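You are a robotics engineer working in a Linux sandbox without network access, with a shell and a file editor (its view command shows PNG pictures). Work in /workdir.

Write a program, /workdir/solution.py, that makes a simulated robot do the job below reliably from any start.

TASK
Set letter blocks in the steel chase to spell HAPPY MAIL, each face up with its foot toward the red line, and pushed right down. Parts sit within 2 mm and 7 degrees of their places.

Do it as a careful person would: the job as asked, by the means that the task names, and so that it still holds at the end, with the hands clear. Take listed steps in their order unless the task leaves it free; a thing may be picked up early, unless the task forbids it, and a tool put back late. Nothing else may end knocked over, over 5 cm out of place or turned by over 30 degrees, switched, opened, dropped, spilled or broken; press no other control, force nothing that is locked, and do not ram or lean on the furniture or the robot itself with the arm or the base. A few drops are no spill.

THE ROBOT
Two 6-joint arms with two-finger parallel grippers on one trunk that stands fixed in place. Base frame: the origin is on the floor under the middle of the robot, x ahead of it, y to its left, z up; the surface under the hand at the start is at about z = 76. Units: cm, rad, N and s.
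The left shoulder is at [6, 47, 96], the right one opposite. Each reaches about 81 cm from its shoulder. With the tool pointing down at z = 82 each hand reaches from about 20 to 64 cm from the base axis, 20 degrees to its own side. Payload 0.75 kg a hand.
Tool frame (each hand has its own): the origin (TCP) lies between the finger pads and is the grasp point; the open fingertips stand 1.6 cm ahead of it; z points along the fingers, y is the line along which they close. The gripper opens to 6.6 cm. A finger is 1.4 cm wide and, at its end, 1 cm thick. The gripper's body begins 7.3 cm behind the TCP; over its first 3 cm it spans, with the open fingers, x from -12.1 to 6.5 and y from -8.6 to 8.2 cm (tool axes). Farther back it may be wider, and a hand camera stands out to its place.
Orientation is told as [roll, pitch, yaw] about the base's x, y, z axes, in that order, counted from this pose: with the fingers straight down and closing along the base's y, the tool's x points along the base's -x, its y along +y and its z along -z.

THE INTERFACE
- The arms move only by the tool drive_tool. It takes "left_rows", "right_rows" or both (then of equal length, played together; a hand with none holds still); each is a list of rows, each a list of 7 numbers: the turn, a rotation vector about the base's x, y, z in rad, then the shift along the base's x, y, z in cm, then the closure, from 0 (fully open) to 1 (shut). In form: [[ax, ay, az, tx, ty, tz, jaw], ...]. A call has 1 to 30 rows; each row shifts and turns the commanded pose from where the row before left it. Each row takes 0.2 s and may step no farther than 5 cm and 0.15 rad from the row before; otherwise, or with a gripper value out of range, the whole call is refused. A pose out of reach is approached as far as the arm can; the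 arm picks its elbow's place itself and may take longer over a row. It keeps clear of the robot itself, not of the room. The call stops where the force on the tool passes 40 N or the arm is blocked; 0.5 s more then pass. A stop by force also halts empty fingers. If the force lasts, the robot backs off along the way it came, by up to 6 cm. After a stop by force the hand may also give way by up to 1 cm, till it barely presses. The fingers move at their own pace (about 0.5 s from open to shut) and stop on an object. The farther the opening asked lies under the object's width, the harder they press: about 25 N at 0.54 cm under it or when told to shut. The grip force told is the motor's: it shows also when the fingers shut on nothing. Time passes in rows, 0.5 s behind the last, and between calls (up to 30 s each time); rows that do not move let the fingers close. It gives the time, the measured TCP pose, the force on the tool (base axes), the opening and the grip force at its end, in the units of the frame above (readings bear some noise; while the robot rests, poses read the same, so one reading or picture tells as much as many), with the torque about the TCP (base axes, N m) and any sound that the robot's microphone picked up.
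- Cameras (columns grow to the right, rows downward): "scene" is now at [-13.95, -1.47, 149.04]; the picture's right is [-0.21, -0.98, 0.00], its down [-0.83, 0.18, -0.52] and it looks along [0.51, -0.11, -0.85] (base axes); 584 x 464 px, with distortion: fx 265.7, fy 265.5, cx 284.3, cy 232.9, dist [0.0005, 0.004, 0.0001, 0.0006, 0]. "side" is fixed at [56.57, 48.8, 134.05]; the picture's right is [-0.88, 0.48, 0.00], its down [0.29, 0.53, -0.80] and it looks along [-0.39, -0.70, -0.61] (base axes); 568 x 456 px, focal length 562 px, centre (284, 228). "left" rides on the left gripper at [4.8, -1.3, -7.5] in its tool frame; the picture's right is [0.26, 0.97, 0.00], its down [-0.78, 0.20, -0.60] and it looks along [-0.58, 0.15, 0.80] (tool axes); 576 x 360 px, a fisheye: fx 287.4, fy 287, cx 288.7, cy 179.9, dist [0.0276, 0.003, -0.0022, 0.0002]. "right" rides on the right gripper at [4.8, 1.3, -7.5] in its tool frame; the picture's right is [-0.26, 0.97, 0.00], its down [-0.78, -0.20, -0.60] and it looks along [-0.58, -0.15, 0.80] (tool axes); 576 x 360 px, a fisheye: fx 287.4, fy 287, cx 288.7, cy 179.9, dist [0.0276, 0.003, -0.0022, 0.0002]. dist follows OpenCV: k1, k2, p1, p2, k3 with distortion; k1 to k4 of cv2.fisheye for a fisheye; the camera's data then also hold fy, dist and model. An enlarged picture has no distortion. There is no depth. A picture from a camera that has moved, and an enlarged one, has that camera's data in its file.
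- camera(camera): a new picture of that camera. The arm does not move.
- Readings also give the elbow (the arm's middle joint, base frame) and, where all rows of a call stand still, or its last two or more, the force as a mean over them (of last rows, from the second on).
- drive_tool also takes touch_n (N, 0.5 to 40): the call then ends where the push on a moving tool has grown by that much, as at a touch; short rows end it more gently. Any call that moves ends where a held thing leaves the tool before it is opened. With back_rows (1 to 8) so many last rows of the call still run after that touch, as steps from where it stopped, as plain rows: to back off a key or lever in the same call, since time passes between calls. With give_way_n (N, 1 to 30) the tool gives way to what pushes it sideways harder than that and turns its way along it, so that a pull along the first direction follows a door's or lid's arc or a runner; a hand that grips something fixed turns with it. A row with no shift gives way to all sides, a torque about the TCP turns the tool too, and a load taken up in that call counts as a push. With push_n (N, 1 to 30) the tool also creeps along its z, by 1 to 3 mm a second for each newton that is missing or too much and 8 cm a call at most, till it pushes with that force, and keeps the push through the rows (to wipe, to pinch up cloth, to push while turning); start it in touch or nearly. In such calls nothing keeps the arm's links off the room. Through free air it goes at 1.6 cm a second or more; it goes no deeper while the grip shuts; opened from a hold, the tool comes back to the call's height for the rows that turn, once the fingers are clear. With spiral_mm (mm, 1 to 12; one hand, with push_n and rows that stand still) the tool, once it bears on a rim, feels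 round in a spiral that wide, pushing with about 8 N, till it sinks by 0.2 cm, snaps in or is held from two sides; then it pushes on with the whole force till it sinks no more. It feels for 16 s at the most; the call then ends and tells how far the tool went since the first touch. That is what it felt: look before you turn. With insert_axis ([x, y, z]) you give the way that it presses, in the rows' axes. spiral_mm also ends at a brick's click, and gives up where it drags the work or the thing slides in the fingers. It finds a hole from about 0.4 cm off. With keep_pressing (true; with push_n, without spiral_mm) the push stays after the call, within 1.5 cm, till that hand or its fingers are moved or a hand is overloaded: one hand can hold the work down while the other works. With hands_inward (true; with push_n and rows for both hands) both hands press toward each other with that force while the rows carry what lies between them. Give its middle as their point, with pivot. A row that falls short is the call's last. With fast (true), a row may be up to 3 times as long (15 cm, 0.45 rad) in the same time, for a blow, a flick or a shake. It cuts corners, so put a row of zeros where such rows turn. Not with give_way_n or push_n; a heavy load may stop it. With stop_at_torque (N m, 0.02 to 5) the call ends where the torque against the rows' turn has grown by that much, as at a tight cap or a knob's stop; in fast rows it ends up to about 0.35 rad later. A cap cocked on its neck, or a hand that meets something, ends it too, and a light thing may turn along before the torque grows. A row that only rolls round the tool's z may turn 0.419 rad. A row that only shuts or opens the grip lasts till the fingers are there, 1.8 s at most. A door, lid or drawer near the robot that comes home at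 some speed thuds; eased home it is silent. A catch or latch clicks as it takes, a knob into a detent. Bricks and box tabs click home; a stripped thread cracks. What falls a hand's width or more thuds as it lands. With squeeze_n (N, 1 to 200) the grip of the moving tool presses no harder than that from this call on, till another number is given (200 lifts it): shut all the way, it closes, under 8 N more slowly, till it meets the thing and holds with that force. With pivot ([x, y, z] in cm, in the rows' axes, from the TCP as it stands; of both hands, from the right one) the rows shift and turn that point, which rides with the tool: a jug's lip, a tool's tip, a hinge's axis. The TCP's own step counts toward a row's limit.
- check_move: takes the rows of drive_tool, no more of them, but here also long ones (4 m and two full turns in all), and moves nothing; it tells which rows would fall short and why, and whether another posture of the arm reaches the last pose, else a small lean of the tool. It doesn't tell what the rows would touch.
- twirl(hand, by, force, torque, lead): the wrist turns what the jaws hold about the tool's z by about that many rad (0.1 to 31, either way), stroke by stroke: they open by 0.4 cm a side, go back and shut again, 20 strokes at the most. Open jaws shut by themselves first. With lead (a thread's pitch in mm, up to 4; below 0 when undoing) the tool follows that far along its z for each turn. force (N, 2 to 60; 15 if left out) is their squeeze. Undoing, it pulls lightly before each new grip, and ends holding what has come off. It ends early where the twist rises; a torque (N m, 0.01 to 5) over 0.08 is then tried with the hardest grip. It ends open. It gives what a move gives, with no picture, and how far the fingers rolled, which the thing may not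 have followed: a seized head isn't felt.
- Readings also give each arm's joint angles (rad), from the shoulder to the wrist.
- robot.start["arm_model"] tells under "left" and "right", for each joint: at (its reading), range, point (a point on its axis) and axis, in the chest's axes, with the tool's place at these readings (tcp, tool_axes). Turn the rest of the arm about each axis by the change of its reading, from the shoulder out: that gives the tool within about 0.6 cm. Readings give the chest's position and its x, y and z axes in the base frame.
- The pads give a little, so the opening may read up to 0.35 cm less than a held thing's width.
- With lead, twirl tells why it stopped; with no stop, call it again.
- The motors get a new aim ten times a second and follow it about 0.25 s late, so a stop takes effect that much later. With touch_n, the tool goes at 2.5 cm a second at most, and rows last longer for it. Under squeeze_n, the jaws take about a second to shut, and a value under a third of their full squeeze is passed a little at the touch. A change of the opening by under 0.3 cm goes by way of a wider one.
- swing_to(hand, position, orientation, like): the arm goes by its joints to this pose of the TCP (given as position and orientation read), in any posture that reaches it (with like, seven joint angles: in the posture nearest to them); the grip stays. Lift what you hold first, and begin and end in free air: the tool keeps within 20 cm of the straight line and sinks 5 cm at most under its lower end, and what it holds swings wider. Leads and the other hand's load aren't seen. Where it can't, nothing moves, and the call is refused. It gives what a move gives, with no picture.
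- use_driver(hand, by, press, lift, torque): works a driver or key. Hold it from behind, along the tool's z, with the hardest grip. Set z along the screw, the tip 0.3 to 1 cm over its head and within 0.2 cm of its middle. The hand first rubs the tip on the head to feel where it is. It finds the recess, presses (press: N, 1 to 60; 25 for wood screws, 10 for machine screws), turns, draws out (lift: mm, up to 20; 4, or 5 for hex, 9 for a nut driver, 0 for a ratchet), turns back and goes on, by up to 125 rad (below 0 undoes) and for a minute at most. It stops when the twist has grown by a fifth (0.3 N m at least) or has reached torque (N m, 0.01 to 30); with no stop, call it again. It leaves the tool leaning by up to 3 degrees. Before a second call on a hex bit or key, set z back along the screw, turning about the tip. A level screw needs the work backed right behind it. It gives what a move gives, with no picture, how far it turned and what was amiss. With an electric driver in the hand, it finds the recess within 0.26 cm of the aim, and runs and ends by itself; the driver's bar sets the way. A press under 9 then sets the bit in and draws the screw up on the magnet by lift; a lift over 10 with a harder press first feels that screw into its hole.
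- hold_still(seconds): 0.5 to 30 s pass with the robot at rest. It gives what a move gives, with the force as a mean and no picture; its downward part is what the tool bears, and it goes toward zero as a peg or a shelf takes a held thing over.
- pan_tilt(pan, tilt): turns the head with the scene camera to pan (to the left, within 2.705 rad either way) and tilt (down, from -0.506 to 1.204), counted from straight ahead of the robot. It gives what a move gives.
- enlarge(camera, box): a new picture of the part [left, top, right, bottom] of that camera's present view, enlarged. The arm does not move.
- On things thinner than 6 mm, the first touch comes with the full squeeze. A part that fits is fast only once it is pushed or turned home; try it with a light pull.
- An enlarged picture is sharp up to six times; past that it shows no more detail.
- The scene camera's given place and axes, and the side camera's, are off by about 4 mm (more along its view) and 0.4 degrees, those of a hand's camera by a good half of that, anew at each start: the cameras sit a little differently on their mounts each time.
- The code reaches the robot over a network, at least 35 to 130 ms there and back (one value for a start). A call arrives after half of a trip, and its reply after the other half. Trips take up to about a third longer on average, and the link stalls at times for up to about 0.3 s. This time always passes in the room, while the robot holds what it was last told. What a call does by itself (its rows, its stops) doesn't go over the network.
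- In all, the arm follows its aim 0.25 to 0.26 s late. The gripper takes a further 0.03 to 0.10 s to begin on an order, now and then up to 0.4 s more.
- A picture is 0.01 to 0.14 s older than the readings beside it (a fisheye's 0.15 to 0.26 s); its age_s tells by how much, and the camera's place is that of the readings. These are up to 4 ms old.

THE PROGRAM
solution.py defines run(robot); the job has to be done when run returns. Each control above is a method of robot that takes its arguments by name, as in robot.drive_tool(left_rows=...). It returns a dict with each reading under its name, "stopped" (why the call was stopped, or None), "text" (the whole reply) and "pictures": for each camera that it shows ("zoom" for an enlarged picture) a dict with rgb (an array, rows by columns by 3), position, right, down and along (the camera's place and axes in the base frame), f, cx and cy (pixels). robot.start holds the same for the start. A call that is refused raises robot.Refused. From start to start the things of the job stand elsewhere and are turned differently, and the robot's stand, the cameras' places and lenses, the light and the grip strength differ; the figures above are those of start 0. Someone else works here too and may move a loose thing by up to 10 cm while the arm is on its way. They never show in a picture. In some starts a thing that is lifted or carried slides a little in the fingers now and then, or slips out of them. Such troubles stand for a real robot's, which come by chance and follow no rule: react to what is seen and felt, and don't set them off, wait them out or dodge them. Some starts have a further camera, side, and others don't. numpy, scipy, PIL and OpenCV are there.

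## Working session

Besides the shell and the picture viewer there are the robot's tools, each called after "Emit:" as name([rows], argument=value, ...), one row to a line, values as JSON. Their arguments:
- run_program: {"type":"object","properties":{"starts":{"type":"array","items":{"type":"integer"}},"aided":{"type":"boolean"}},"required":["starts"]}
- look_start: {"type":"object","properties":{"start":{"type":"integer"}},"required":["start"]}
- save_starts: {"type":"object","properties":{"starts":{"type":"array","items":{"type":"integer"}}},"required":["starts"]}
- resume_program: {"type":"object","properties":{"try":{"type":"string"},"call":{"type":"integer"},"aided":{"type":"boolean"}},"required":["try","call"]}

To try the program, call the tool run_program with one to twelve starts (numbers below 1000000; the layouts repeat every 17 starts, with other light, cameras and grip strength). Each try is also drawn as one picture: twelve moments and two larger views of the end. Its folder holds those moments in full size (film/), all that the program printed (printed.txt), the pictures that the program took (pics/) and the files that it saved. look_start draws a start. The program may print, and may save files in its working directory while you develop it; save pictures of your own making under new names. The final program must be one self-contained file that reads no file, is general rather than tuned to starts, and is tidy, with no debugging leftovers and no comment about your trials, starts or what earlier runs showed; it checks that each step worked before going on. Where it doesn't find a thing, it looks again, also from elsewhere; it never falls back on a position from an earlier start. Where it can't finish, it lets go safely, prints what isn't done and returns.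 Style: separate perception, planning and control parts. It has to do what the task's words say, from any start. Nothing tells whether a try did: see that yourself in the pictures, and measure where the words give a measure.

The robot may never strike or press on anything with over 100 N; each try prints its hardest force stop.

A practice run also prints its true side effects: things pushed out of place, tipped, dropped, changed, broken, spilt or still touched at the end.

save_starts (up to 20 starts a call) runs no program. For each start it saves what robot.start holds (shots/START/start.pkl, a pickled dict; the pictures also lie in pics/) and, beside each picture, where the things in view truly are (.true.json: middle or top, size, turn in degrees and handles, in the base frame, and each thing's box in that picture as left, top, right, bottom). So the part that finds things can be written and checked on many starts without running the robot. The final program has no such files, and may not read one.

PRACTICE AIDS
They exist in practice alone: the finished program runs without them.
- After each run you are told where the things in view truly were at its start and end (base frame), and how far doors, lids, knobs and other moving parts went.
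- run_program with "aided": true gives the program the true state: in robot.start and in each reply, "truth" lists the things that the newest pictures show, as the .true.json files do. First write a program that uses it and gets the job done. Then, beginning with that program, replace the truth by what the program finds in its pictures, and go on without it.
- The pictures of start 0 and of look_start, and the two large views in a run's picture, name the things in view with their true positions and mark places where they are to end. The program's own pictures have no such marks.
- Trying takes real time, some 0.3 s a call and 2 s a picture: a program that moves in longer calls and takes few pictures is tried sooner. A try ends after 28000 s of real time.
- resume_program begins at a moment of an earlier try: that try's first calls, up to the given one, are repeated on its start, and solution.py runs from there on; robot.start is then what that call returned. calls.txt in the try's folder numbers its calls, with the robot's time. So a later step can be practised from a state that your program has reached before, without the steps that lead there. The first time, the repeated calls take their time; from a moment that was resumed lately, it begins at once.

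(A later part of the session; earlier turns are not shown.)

```bash
cd /workdir && ls && cat build.sh && wc -l src/*.py && grep -n "def measure_hold" -A60 src/e_handeye.py
```

```text
__pycache__
build.sh
dev
keep
mont.py
pics
runs
shots
solution.py
src
start0
summ.py
#!/bin/bash
cd /workdir
cat src/[a-z]_*.py > solution.py
if [ "$1" = dev ]; then
  python3 -c "print('HOOKS = ' + repr(open('dev/hooks.py').read() + (open('dev/provoke.py').read() if '$2' else '')))" >> solution.py
  [ -n "$2" ] && echo "PROVOKE = $(cat $2)" >> solution.py
  cat dev/wrap.py >> solution.py
fi
python3 -m py_compile solution.py && wc -l solution.py
  146 src/a_geometry.py
  107 src/b_things.py
  410 src/c_vision.py
  298 src/d_survey.py
  174 src/e_handeye.py
  246 src/f_planning.py
  194 src/g_control.py
  364 src/h_job.py
 1939 total
154:    def measure_hold(self, view, shape, hold):
155-        """The tool's pose in the frame of the block that it holds, or None; the block is then marked as hiding."""
156-        order = slice(None) if abs(hold[1, 1]) > 0.7 else [1, 0, 2]
157-        for slide, swing in ((0.2, 0.1), (0.5, 0.35), (0.9, 0.6)):
158-            spread = variances(np.array([slide, 0.06, slide])[order], np.array([0.025, swing, 0.025])[order], -0.6 * Z)
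159-            sighting = recognise(view, shape, self.mount @ inverse(hold), spread)
160-            if sighting is not None:
161-                view.cover(carry(sighting.pose, BLOCK_HULL))
162-                return inverse(sighting.pose) @ self.mount
163-        return None
164-
165-    def faces_foot(self, view, block):
166-        """Whether the block's foot, which bears a small letter, lies where it is believed to; None if not seen."""
167-        pose = self.in_camera(block.pose)
168-        side = np.sign(inverse(pose)[1, 3])
169-        wall = grid(*[np.linspace(-0.65, 0.65, 27)] * 2)[..., [0, 2, 1]] + [0, side * BLOCK_HALF, -1.15]
170-        colours, shown = view.colours(carry(pose, wall))
171-        if shown.mean() < 0.9:
172-            return None
173-        dark, light = np.percentile(colours[shown] @ DARK_TO_LIGHT, [4, 70])
174-        return (dark < 0.68 * light) == (side < 0)
```

```bash
cd /workdir && cat dev/m3.py; echo ------; cat dev/m4.py; echo -----; cat dev/m1.py; echo ----; cat dev/ed.py; diff -r src keep/src034
```

```text
exec(open('/workdir/dev/m1.py').read().split("if __name__")[0])
def load(c):
    v=dict(c['view']); v['rgb']=cv2.imdecode(v['rgb'],1); v['clear']=cv2.imdecode(v['clear'],0); return asview(v)
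def glare(v,P,level):
    m=np.zeros(v.clear.shape,np.uint8); px=v.project(carry(P,BLOCK_CORNERS-RELIEF*Z*(BLOCK_CORNERS[:,2:]==0)))
    cv2.fillConvexPoly(m,cv2.convexHull(px.astype(np.int32)),1); cv2.fillConvexPoly(m,cv2.convexHull(px[BLOCK_CORNERS[:,2]==0].astype(np.int32)),0)
    m=(m>0)&(v.clear>0)
    if m.sum()<300: return
    g=level/np.median(v.rgb[m][:,2]); w=cv2.GaussianBlur(m.astype(np.float32),(0,0),1.5)[...,None]
    v.rgb=np.minimum(v.rgb*(1+(g-1)*w),255).astype(np.float32)
def spread_of(hold,slide,swing):
    order=slice(None) if abs(hold[1,1])>0.7 else [1,0,2]
    return variances(np.array([slide,0.06,slide])[order],np.array([0.025,swing,0.025])[order],-0.6*Z)
def levels(v,shape,mount,hold,ref):
    out=[]
    for slide,swing in ((.2,.02),(.2,.1),(.5,.35),(.9,.6)):
        if len(out)>=2 and max(o[3] for o in out)>.8: out.append((9,9,0,0,0)); continue
        prior=mount@inverse(hold); sp=spread_of(hold,slide,swing)
        guess,match=search(v,shape.patterns(inverse(prior)[:3,3]),prior,sp,4000 if is_wide(sp) else 900)
        s=fit(v,shape,prior,sp,guess,shape.SLACK); e=step_to(ref,s.pose)
        out.append((np.linalg.norm(e[:3]),np.degrees(np.linalg.norm(e[3:])),match,s.support,s.likeness))
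    return out
def cases():
    for f in sorted(glob.glob('/tmp/hold_3??.pkl')):
        for c in pickle.load(open(f,'rb'))[::3]:
            if c['ref'] is not None: yield c,lambda c=c:load(c)
    e=eye_for('right'); hold=e.measure_hold(look(e,165),HeldShape('P'),Grip(2,0).hold)
    for n in [165,168,172,174,176,180,182,185,194,197,199,204,206]:
        yield dict(letter='P',height=np.inf,hold=hold,ref=hold,mount=e.mount,tag='346[%d]'%n),lambda n=n:look(e,n)
if __name__=='__main__':
    part=int(sys.argv[1]); rng=np.random.default_rng(part); R=[]
    for i,(c,get) in enumerate(cases()):
        if i%2!=part: continue
        shape=HeldShape(c['letter'],c['height']); ref=c['mount']@inverse(c['ref'])
        for kind in ('plain','glare','glare+slide','swing','glare+swing'):
            v=get(); hold=c['hold']
            if 'glare' in kind and not c['tag'].startswith('346'): glare(v,ref,rng.uniform(150,220))
            if 'slide' in kind or 'swing' in kind:
                axis=Y if abs(hold[1,1])>.7 else X; sh=rng.normal(size=3)*.2*(1-axis)
                sw=rng.choice([-1,1])*rng.uniform(.08,.45) if 'swing' in kind else 0
                hold=frame(sh-.6*Z,sw*axis)@frame(.6*Z)@c['ref']
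            R.append((c['tag'],c['letter'],kind,levels(v,shape,c['mount'],hold,ref)))
    pickle.dump(R,open('/tmp/m3_%d.pkl'%part,'wb'))
------
import pickle,numpy as np,collections
np.set_printoptions(precision=2,suppress=True,linewidth=220)
R=pickle.load(open('/tmp/m3_0.pkl','rb'))+pickle.load(open('/tmp/m3_1.pkl','rb'))
ok=lambda l:l[2]+l[3]>1.3
def old(L): return next((l for l in L[1:] if ok(l)),None)
def new(t,first=2):
    def f(L):
        best=None
        for i,l in enumerate(L):
            if ok(l) and (best is None or l[4]>best[4]): best=l
            if i+1>=first and best and best[3]>t: break
        return best
    return f
for name,f in [('old',old),('both,0',new(0)),('both,.7',new(.7)),('both,.75',new(.75)),('both,.8',new(.8)),('lazy.75',new(.75,1)),('lazy.8',new(.8,1))]:
    C=collections.defaultdict(lambda:[0,0,0])
    for tag,letter,kind,L in R:
        r=f(L); c=C[kind]; c[0]+=1; c[1]+=r is not None and (r[0]>.16 or r[1]>3); c[2]+=r is None
    print('%-9s'%name,*['%s n%d wrong %d none %d |'%(k,*v) for k,v in C.items()])
f=new(.75)
for tag,letter,kind,L in R:
    r=f(L)
    if r is None or r[0]>.16 or r[1]>3: print(tag,letter,kind,*np.array(L))
-----
exec(open('/workdir/dev/lib.py').read())
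d='/workdir/runs/034_start346/pics/'
S=pickle.load(open('/workdir/shots/6/start.pkl','rb'))
def eye_for(side):
    st=dict(S); st['pictures']={side:loadpic(d+'000_%s.png'%side)}
    e=HandEye(Chain(S,side),S,side); assert e.find_fingers(View(st['pictures'][side]),6.59); return e
def look(e,n):
    v=View(loadpic(d+'%03d_zoom.png'%n)); v.read=v.pose
    for body in FingersShape(2.0).bodies(): v.cover(carry(e.mount,body))
    return v
mm=lambda s:np.r_[s[:3]*10,np.degrees(s[3:])]
if __name__=='__main__':
    e=eye_for('right'); _rec=recognise; _fit=fit; ims=[]
    def fit(*a):
        r=_fit(*a); global LAST; LAST=r; return r
    _search=search
    def search(*a):
        r=_search(*a); global M; M=r; return r
    def recognise(view,shape,prior,spread):
        r=_rec(view,shape,prior,spread); print('   match %.2f sup %.2f like %.2f'%(M[1],LAST.support,LAST.likeness),'search',mm(step_to(prior,M[0])).round(1),'fit',mm(step_to(prior,LAST.pose)).round(1)); return r
    hold=Grip(2,0).hold
    for n in [165,168,172,174,176,180,182,185,194,197,199,204,206]:
        v=look(e,n); tool=v.read@e.told_mount; print(n,'tool lean %.1f'%np.degrees(lean_of(tool)))
        c=v.clear.copy(); h=e.measure_hold(v,HeldShape('P'),hold); v.clear=c
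        if h is not None: hold=h
        print('   hold lean %.1f'%np.degrees(lean_of(hold)))
        P=e.mount@inverse(hold); ims.append(crop(v,[(HeldShape('P'),P,(0,255,0))],v.project(P[:3,3])-[0,30],half=110,sc=2,gamma=1))
    sheet(ims[:8],4)
----
def sub(f,a,b):
    f='/workdir/src/'+f; s=open(f).read(); assert s.count(a)==1,(f,s.count(a),a[:60]); open(f,'w').write(s.replace(a,b))
def between(f,a,b,new):
    f='/workdir/src/'+f; s=open(f).read(); i=s.index(a); j=s.index(b,i) if b else len(s); open(f,'w').write(s[:i]+new+s[j:])
diff -r src/a_geometry.py keep/src034/a_geometry.py
12c12
< from scipy.ndimage import gaussian_filter
---
> from scipy.ndimage import gaussian_filter, map_coordinates
diff -r src/c_vision.py keep/src034/c_vision.py
29,33d28
< def warmth_in_glare(rgb):
<     """The warmth, made up for where the red is overexposed."""
<     return np.where(rgb[..., 0] > 250, np.minimum(2 * warmth(rgb), 0.22), warmth(rgb))
< 
< 
174c169
<         return [(warmth_in_glare, np.vstack([self.FACE, band]), np.r_[self.bare, np.repeat([1, 0], len(band) // 2)])]
---
>         return [(warmth, np.vstack([self.FACE, band]), np.r_[self.bare, np.repeat([1, 0], len(band) // 2)])]
```

```bash
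cd /workdir && cat src/c_vision.py
```

```text
# ======================================================================
# Perception: fitting known shapes to pictures
# ======================================================================

# The change of colour across an edge, from its left to its right.
DARK_TO_LIGHT = np.array([0.5, 0.4, 0.1])
INK_TO_WOOD = np.array([0.9, 0.1, -0.5])
WOOD_TO_STEEL = np.array([-0.8, 0.0, 0.8])
RED_TO_GREY = np.array([-0.5, 0.6, 0.3])
ANY_CHANGE = np.zeros(3)


def sample(image, pixels):
    flat = pixels.reshape(-1, pixels.shape[-2], 2).astype(np.float32)
    values = cv2.remap(image, flat, None, cv2.INTER_LINEAR, borderMode=cv2.BORDER_CONSTANT)
    return values.reshape(pixels.shape[:-1] + image.shape[2:])


def redness(rgb):
    red, green, blue = np.moveaxis(rgb, -1, 0)
    return np.maximum(red - 2 * green + blue, 0) / (red + green + blue + 20)


def warmth(rgb):
    return (rgb[..., 0] - rgb[..., 2]) / (rgb.sum(-1) + 20)


def warmth_in_glare(rgb):
    """The warmth, made up for where the red is overexposed."""
    return np.where(rgb[..., 0] > 250, np.minimum(2 * warmth(rgb), 0.22), warmth(rgb))


def brightness(rgb):
    return np.log(rgb @ DARK_TO_LIGHT.astype(np.float32) + 10)


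def grid(xs, ys):
    return np.stack([*np.meshgrid(xs, ys), np.zeros((len(ys), len(xs)))], -1)


def rectangle(x, y, half_x, half_y):
    return np.array([(-1, -1), (1, -1), (1, 1), (-1, 1)]) * [half_x, half_y] + [x, y]


def along_lines(lines, spacing, margin=0.0):
    """Evenly spaced points on (start, end) lines, and the lines' directions there."""
    points, tangents = [], []
    for start, end in np.array(lines, float):
        length = np.linalg.norm(end - start)
        count = max(1, round((length - 2 * margin) / spacing))
        ways = margin + (np.arange(count) + 0.5) / count * (length - 2 * margin)
        points.append(start + np.outer(ways / length, end - start))
        tangents.append(np.tile((end - start) / length, (count, 1)))
    return np.vstack(points), np.vstack(tangents)


def along_outlines(loops, spacing, margin=0.0):
    loops = [np.c_[corners, np.zeros(len(corners))] for corners in loops]
    return along_lines([line for loop in loops for line in zip(loop, np.roll(loop, -1, 0))], spacing, margin)


def joined_edges(*groups):
    """Joins (points, tangents, colour change) groups into three arrays."""
    return (np.vstack([g[0] for g in groups]), np.vstack([g[1] for g in groups]),
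            np.vstack([np.tile(g[2], (len(g[0]), 1)) for g in groups]))


class View:
    """A picture and its camera. Points are given in the camera's axes."""

    def __init__(self, picture):
        axes = np.transpose([picture["right"], picture["down"], picture["along"]])
        self.pose = frame(picture["position"], turn_of(axes))
        self.focal = np.array([picture["f"], picture.get("fy", picture["f"])])
        self.centre = np.array([picture["cx"], picture["cy"]])
        self.fisheye = picture["dist"] if picture.get("model") == "fisheye" else None
        self.rgb = picture["rgb"].astype(np.float32)
        self.clear = np.zeros(self.rgb.shape[:2], np.float32)
        self.clear[3:-3, 3:-3] = 1

    def project(self, points):
        side, depth = points[..., :2], np.maximum(points[..., 2:], 0.05)
        if self.fisheye is None:
            return side / depth * self.focal + self.centre
        angle = np.arctan2(np.linalg.norm(side, axis=-1, keepdims=True), depth)
        radius = angle * np.polyval([*self.fisheye[::-1], 1], angle ** 2)
        return unit(side) * radius * self.focal + self.centre

    def cover(self, corners):
        """Marks what lies behind a convex body as hidden."""
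        corners = ((corners[:, None] + corners) / 2).reshape(-1, 3)
        hull = cv2.convexHull(np.clip(self.project(corners), -2e4, 2e4).astype(np.int32))
        cv2.fillConvexPoly(self.clear, hull, 0)
        cv2.polylines(self.clear, [hull], True, 0, 5)

    def without(self, bodies):
        """The same picture with those of the bodies that lie ahead of the camera marked as hiding."""
        view = copy.copy(self)
        view.clear = self.clear.copy()
        for corners in bodies:
            if corners[:, 2].min() > 1:
                view.cover(corners)
        return view

    def colours(self, points):
        """The colours at the points, and whether each is in plain sight."""
        pixels = self.project(points)
        return sample(self.rgb, pixels), sample(self.clear, pixels) > 0.99


class Lettering:
    """Dark letters on a plane, from (outline, x, y) items."""

    def __init__(self, items):
        self.loops = []
        for outline, x, y in items:
            for number, text in enumerate(outline.split("|")):
                loop = np.array(text.split(), np.float32).reshape(-1, 2) / 100
                anticlockwise = cv2.contourArea(loop, oriented=True) > 0
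                self.loops.append((loop if anticlockwise == (number == 0) else loop[::-1]) + [x, y])
        self.outline, self.tangents = along_outlines(self.loops, 0.07, 0.04)

    def ink(self, points):
        """The share of letter, from 0 to 1, at points of the plane."""
        drawing = np.zeros((1000, 1000), np.float32)
        cv2.fillPoly(drawing, [np.int32(np.round(loop * 100 + 500)) for loop in self.loops], 1)
        return sample(cv2.GaussianBlur(drawing, (0, 0), 5), points[..., :2] * 100 + 500)


class LetterShape(Lettering):
    """A letter block, of which so much of the height shows."""

    SLACK, LEAST_SCORE, RIM_CHANGE = 0.1, 1.42, ANY_CHANGE
    FACE = grid(*[np.linspace(-0.86, 0.86, 17)] * 2).reshape(-1, 3) - RELIEF / 2 * Z

    def __init__(self, letter, shown_height=np.inf):
        super().__init__([(LETTER_OUTLINES[letter], 0, 0)])
        self.shown_height = shown_height
        self.bare = 1 - self.ink(self.FACE)

    def patterns(self, eye):
        return [(warmth, self.FACE, self.bare)]

    def edges(self, eye):
        wall_seen = ((eye - self.outline) * np.cross(self.tangents, Z)).sum(1) > 0
        letter = self.outline - RELIEF * np.outer(wall_seen, Z)
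        return joined_edges((letter, self.tangents, INK_TO_WOOD), (*self.silhouette(eye), self.RIM_CHANGE))

    def silhouette(self, eye):
        """Points on the block's outline as the eye sees it, and its directions there, with the wood to the left."""
        middle = -(BLOCK_HEIGHT + RELIEF) / 2 * Z
        core = np.array([BLOCK_HALF, BLOCK_HALF, (BLOCK_HEIGHT - RELIEF) / 2]) - BLOCK_ROUNDING
        points, tangents = [], []
        for one, two in itertools.permutations([X, Y, Z, -X, -Y, -Z], 2):
            tangent, centre = np.cross(one, two), middle + (one + two) * core
            if tangent.any() and (eye - centre) @ one > 0 > (eye - centre) @ two:
                centre = centre + BLOCK_ROUNDING * unit(np.cross(tangent, eye - centre))
                points.append(centre + np.outer(np.linspace(-0.8, 0.8, 11), tangent))
                tangents.append(np.tile(tangent, (11, 1)))
        shown = np.vstack(points)[:, 2] > -self.shown_height
        return np.vstack(points)[shown], np.vstack(tangents)[shown]


class HeldShape(LetterShape):
    """A block in the fingers over the chase, where its wood stands out from the steel."""

    LEAST_SCORE, RIM_CHANGE = 1.3, WOOD_TO_STEEL

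    def patterns(self, eye):
        points, tangents = self.silhouette(eye)
        outward = unit(np.cross(tangents, eye - points))
        band = np.vstack([points + way * outward for way in (-0.25, -0.1, 0.1, 0.25)])
        return [(warmth_in_glare, np.vstack([self.FACE, band]), np.r_[self.bare, np.repeat([1, 0], len(band) // 2)])]


class ChaseShape:
    """The chase with its pockets, its red line and its print."""

    SLACK, LEAST_SCORE, SURE_SCORE = 0.35, 0.9, 1.3

    def __init__(self):
        pockets = [rectangle(x, POCKET_Y, POCKET_HALF, POCKET_HALF) for x in POCKET_X.values()]
        self.walls, self.tangents = along_outlines(pockets, 0.15, 0.12)
        self.outward = np.cross(self.tangents, Z)
        self.line = along_outlines([rectangle(0, LINE_Y, *LINE_HALF)], 0.2)
        self.line_ends = along_lines([[(end * LINE_HALF[0], LINE_Y - end * 0.03, 0),
                                       (end * LINE_HALF[0], LINE_Y + end * 0.03, 0)] for end in (-1, 1)], 0.002)
        self.rim = along_outlines([rectangle(0, 0, *CHASE_HALF)], 0.3, 0.2)
        self.print = Lettering([(PRINT_OUTLINES[letter], x, PRINT_Y) for letter, x in PRINT_X])
        self.strip = grid(np.arange(-13.25, 13.3, 0.5), LINE_Y + np.array([-0.4, 0, 0.4])).reshape(-1, 3)
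        self.line_pattern = (redness, self.strip, self.red(self.strip))

    @staticmethod
    def inset(points):
        """How far points lie inside the nearest pocket."""
        along = np.abs(points[..., :1] - list(POCKET_X.values())).min(-1)
        return POCKET_HALF - np.maximum(along, np.abs(points[..., 1] - POCKET_Y))

    def hollow(self, points):
        """The share of pocket, from 0 to 1, at points of the top."""
        return np.clip(0.5 + self.inset(points) / 0.4, 0, 1)

    @staticmethod
    def red(points):
        return np.exp(-((points[..., 1] - LINE_Y) / 0.2) ** 2) * (np.abs(points[..., 0]) < LINE_HALF[0])

    def patterns(self, eye):
        inside, outside = (self.walls[::3] + way * self.outward[::3] for way in (-0.2, 0.18))
        signs = np.repeat([-1.0, 1.0], len(inside))
        return [(brightness, np.vstack([inside - 0.1 * Z, outside]), signs), self.line_pattern]

    def edges(self, eye):
        slant = ((eye - self.walls) * self.outward).sum(1) / eye[2]
        mouths, floors = self.walls + CHAMFER * self.outward, self.walls - POCKET_DEPTH * Z
        brinks = np.where((slant[:, None] > 0) & (slant[:, None] < 1), self.walls - CHAMFER * Z, mouths)
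        floor_seen = (slant < -0.05) & (self.inset(floors + (eye - floors) * POCKET_DEPTH / eye[2]) > 0.04)
        rim, along_rim = self.rim
        foot_seen = ((eye - rim) * np.cross(along_rim, Z)).sum(1) > 0.1 * eye[2]
        return joined_edges((brinks, self.tangents, DARK_TO_LIGHT),
                            (rim[foot_seen] - CHASE_HEIGHT * Z, along_rim[foot_seen], ANY_CHANGE),
                            (floors[floor_seen], self.tangents[floor_seen], -DARK_TO_LIGHT),
                            (self.print.outline, self.print.tangents, DARK_TO_LIGHT),
                            (*self.line, RED_TO_GREY), (*self.line_ends, RED_TO_GREY), (*self.rim, ANY_CHANGE))


class FingersShape:
    """The two fingers at an opening, in the tool's frame."""

    def __init__(self, opening):
        self.opening = opening
        points, tangents = along_lines(FINGER_EDGES, 0.15)
        self.points = np.vstack([self.placed(points, side) for side in (-1, 1)])
        self.tangents = np.vstack([tangents * [side, 1, side] for side in (-1, 1)])

    def placed(self, points, side):
        return (np.array(points) + self.opening / 2 * Y) * [1, side, 1]

    def bodies(self):
        return [self.placed(part, side) for part in (FINGER_BLADE, FINGER_KNUCKLE) for side in (-1, 1)]

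    def edges(self, eye):
        return joined_edges((self.points, self.tangents, DARK_TO_LIGHT))

    def patterns(self, eye):
        across = 0.15 * unit(np.cross(self.tangents, eye - self.points))
        signs = np.repeat([1.0, -1.0], len(across))
        return [(brightness, np.vstack([self.points + across, self.points - across]), signs)]


LETTERS = {letter: LetterShape(letter) for letter in LETTER_OUTLINES}
CHASE = ChaseShape()


def correlation(seen, expected, weights):
    """Weighted correlation along the last axis; low where little is in sight."""
    total = weights.sum(-1, keepdims=True) + 1e-6
    seen = seen - (seen * weights).sum(-1, keepdims=True) / total
    expected = expected - (expected * weights).sum(-1, keepdims=True) / total
    norm = np.sqrt((weights * seen ** 2).sum(-1) * (weights * expected ** 2).sum(-1)) + 1e-6
    return (weights * seen * expected).sum(-1) / norm * np.minimum(total[..., 0] / 40, 1)


def is_wide(spread):
    return np.trace(spread[:3, :3]) > 0.5


def search(view, patterns, prior, spread, draws=1500):
    """The pose, drawn from around the prior, at which the patterns match best, and that match.

    A narrow search leaves out the points that are hidden at the prior.
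    """
    rng = np.random.default_rng(0)
    usable = [view.colours(carry(prior, points))[1] | is_wide(spread) for _, points, _ in patterns]
    values, vectors = np.linalg.eigh(spread)
    root = vectors * np.sqrt(np.maximum(values, 0))
    pixels_per_cm = view.focal[0] / np.linalg.norm(prior[:3, 3])
    best = np.zeros((1, 6))
    for width, blur in ((1.0, 0.14), (0.4, 0.11), (0.16, 0.08), (0.06, 0.06)):
        tried = np.repeat(best, draws // len(best), 0)
        tried = np.vstack([best, tried + width * rng.normal(size=tried.shape)])
        steps = tried @ root.T
        turns = (prior[:3, :3] @ Rotation.from_rotvec(steps[:, 3:]).as_matrix()).astype(np.float32)
        origins = carry(prior, steps[:, None, :3]).astype(np.float32)
        match = 0
        for (feature, points, expected), used in zip(patterns, usable):
            image = gaussian_filter(feature(view.rgb), blur * pixels_per_cm)
            pixels = view.project(points.astype(np.float32) @ turns.transpose(0, 2, 1) + origins)
            weights = used * sample(view.clear, pixels)
            match = match + correlation(sample(image, pixels), expected, weights) / len(patterns)
        order = np.argsort(0.002 * (tried ** 2).sum(1) - match)
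        best, draws = tried[order[:max(2, int(30 * width))]], min(draws, 900)
    return nudged(prior, root @ best[0]), float(match[order[0]])


def find_edges(view, pixels, along, changes, radius):
    """The clearest edges near each pixel: how far to its right they lie, and how well they show (0 to 1)."""
    offsets = np.arange(-radius - 1, radius + 1.1, 0.25)
    lines = pixels[:, None] + offsets[:, None] * along[:, None, ::-1] * [-1, 1]
    smooth = cv2.GaussianBlur(view.rgb, (0, 0), 0.6)
    profile = sum(sample(smooth, lines + shift * along[:, None]) for shift in (-2, -1, 0, 1, 2)) / 5
    slope = profile[:, 6:] - profile[:, :-6]
    unsigned = np.linalg.norm(slope, axis=-1) * 0.6 + np.abs(slope[..., 0] - slope[..., 2])
    response = np.where(changes.any(1)[:, None], (slope * changes[:, None]).sum(-1), unsigned)
    strength = np.maximum(response[:, 1:-1] - 2, 0) * (sample(view.clear, lines[:, 4:-4]) > 0.99)
    strength *= (response[:, 1:-1] >= response[:, :-2]) & (response[:, 1:-1] > response[:, 2:])
    peaks = np.argsort(-strength, 1)[:, :2 + int(radius / 4)]
    strength = np.take_along_axis(strength, peaks, 1)
    return offsets[4:-4][peaks], strength / (strength + 10)


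@dataclass
class Sighting:
    """A thing's pose in the camera's axes and how firmly the picture fixes it.

    The support is the share of its edges of known colours that were found; the likeness
    tells how well all its edges show, and the match how well its patterns do.
    """
    pose: np.ndarray
    information: np.ndarray
    support: float = 0.0
    likeness: float = 0.0
    match: float = 0.0

    @property
    def score(self):
        return self.match + self.support


def fit(view, shape, prior, spread, pose, slack=0.15):
    """Lays the shape's edges on the picture's, from many first guesses within about the slack of the pose."""
    rng = np.random.default_rng(0)
    stiffness = np.linalg.inv(spread + 1e-7 * np.eye(6))
    distance = min(np.linalg.norm(pose[:3, 3]), 14.0)
    for radius, tries in ((max(4, round(slack * view.focal[0] / distance)), 80), (3, 8), (2, 1)):
        points, tangents, changes = shape.edges(inverse(pose)[:3, 3])
        pixels = view.project(carry(pose, points))
        shown = sample(view.clear, pixels) > 0.99
        if shown.sum() < 12:
            return Sighting(pose, np.zeros((6, 6)))
        points, tangents, changes, pixels = points[shown], tangents[shown], changes[shown], pixels[shown]
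        along = unit(view.project(carry(pose, points + 0.01 * tangents)) - pixels)
        offsets, quality = find_edges(view, pixels, along, changes, radius)
        moved = np.stack([view.project(carry(nudged(pose, 1e-4 * axis), points)) - pixels for axis in np.eye(6)], 1)
        slopes = (moved * along[:, None, ::-1] * [-1, 1]).sum(-1) / 1e-4
        leeway = np.linalg.inv(stiffness + slopes.T @ slopes / len(slopes) / (0.35 * radius) ** 2)
        steps = rng.normal(size=(tries, 6)) @ np.linalg.cholesky(leeway).T
        steps[0] = 0
        off_prior = step_to(prior, pose)
        for blur in np.geomspace(min(2.5, radius / 2), 0.7, 10):
            matches = quality * np.exp(-0.5 * ((offsets - (steps @ slopes.T)[..., None]) / blur) ** 2)
            totals = matches.sum(-1) + 0.25
            information = (slopes.T * (1 - 0.25 / totals)[:, None]) @ slopes / (2 * blur ** 2)
            pulls = ((matches * offsets).sum(-1) / totals) @ slopes / (2 * blur ** 2) - stiffness @ off_prior
            steps = np.linalg.solve(information + stiffness, pulls[..., None])[..., 0]
        best = np.argmax(np.log(totals).sum(1) - ((steps + off_prior) @ stiffness * (steps + off_prior)).sum(1))
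        pose = nudged(pose, steps[best])
    likeness = matches[best].sum(-1)
    found = likeness[changes.any(1)] > 0.1
    return Sighting(pose, information[best], found.sum() / max(len(found), 25), likeness.mean())


def recognise(view, shape, prior, spread):
    """A sighting of the shape near the prior, or None where it doesn't show."""
    guess, match = search(view, shape.patterns(inverse(prior)[:3, 3]), prior, spread, 4000 if is_wide(spread) else 900)
    sighting = replace(fit(view, shape, prior, spread, guess, shape.SLACK), match=match)
    return sighting if sighting.score > shape.LEAST_SCORE else None


def single_out_chase(view, prior, spread, bodies):
    """A sighting of the chase, which may be pockets away from the prior, or None; the bodies stand about it.

    The red line is found first, then the row of pockets along it, and last which pocket is which.
    """
    def best_near(poses, doubt):
        views = [view.without(carry(pose, corners) for corners in bodies) for pose in poses]
        sightings = [recognise(own, CHASE, pose, doubt) for own, pose in zip(views, poses)]
        return max(filter(None, sightings), key=lambda sighting: sighting.score, default=None)

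    line, _ = search(view, [CHASE.line_pattern], prior, 2 * spread, 12000)
    ends = np.array([(-LINE_HALF[0], LINE_Y, 0), (LINE_HALF[0], LINE_Y, 0)])
    across = unit(np.cross(X, inverse(line)[:3, 3] - ends[0]))
    slopes = np.vstack([np.c_[[across, across], np.cross(ends, across)], np.eye(6)[0]])
    gain = spread @ slopes.T @ np.linalg.inv(slopes @ spread @ slopes.T + np.diag([0.1, 0.1, 0.4]) ** 2)
    off, stretch = slopes[:2] @ step_to(prior, line), spread - gain @ slopes @ spread
    row = best_near([nudged(prior, gain @ [*off, half * PITCH / 2]) for half in range(-2, 3)], stretch)
    chase = row and best_near([row.pose @ frame(places * PITCH * X) for places in range(-2, 3)], stretch / 4)
    return chase if chase and chase.score > CHASE.SURE_SCORE else None


def trace(view, shape, prior, spread, quarters):
    """The pose of a block near the prior, tipped any way and turned by one of the quarters; None if not clear."""
    sightings = []
    for tip, quarter in itertools.product([np.zeros(3), X, -X, Y, -Y], quarters):
        pose = prior @ frame(BLOCK_CENTRE, 0.5 * tip) @ frame(-BLOCK_CENTRE, quarter * np.pi / 2 * Z)
        for _ in range(2):
            guess, match = search(view, shape.patterns(inverse(pose)[:3, 3]), pose, spread, 2500)
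            sighting, pose = fit(view, shape, pose, spread, guess, shape.SLACK), guess
            near = np.linalg.norm(carry(sighting.pose - prior, BLOCK_CENTRE)) < 2.1
            if near and match + sighting.support > 1.75:
                sightings.append(sighting)
    return max(sightings, key=lambda s: s.likeness).pose if sightings else None


def variances(shift, turn, pivot=(0, 0, 0)):
    """The spread of a pose that may be shifted, and turned about a point, by about so much."""
    lever = np.eye(6)
    lever[:3, 3:] = np.cross(pivot, np.eye(3)).T
    return lever @ np.diag(np.r_[np.broadcast_to(shift, 3), np.broadcast_to(turn, 3)] ** 2) @ lever.T
```

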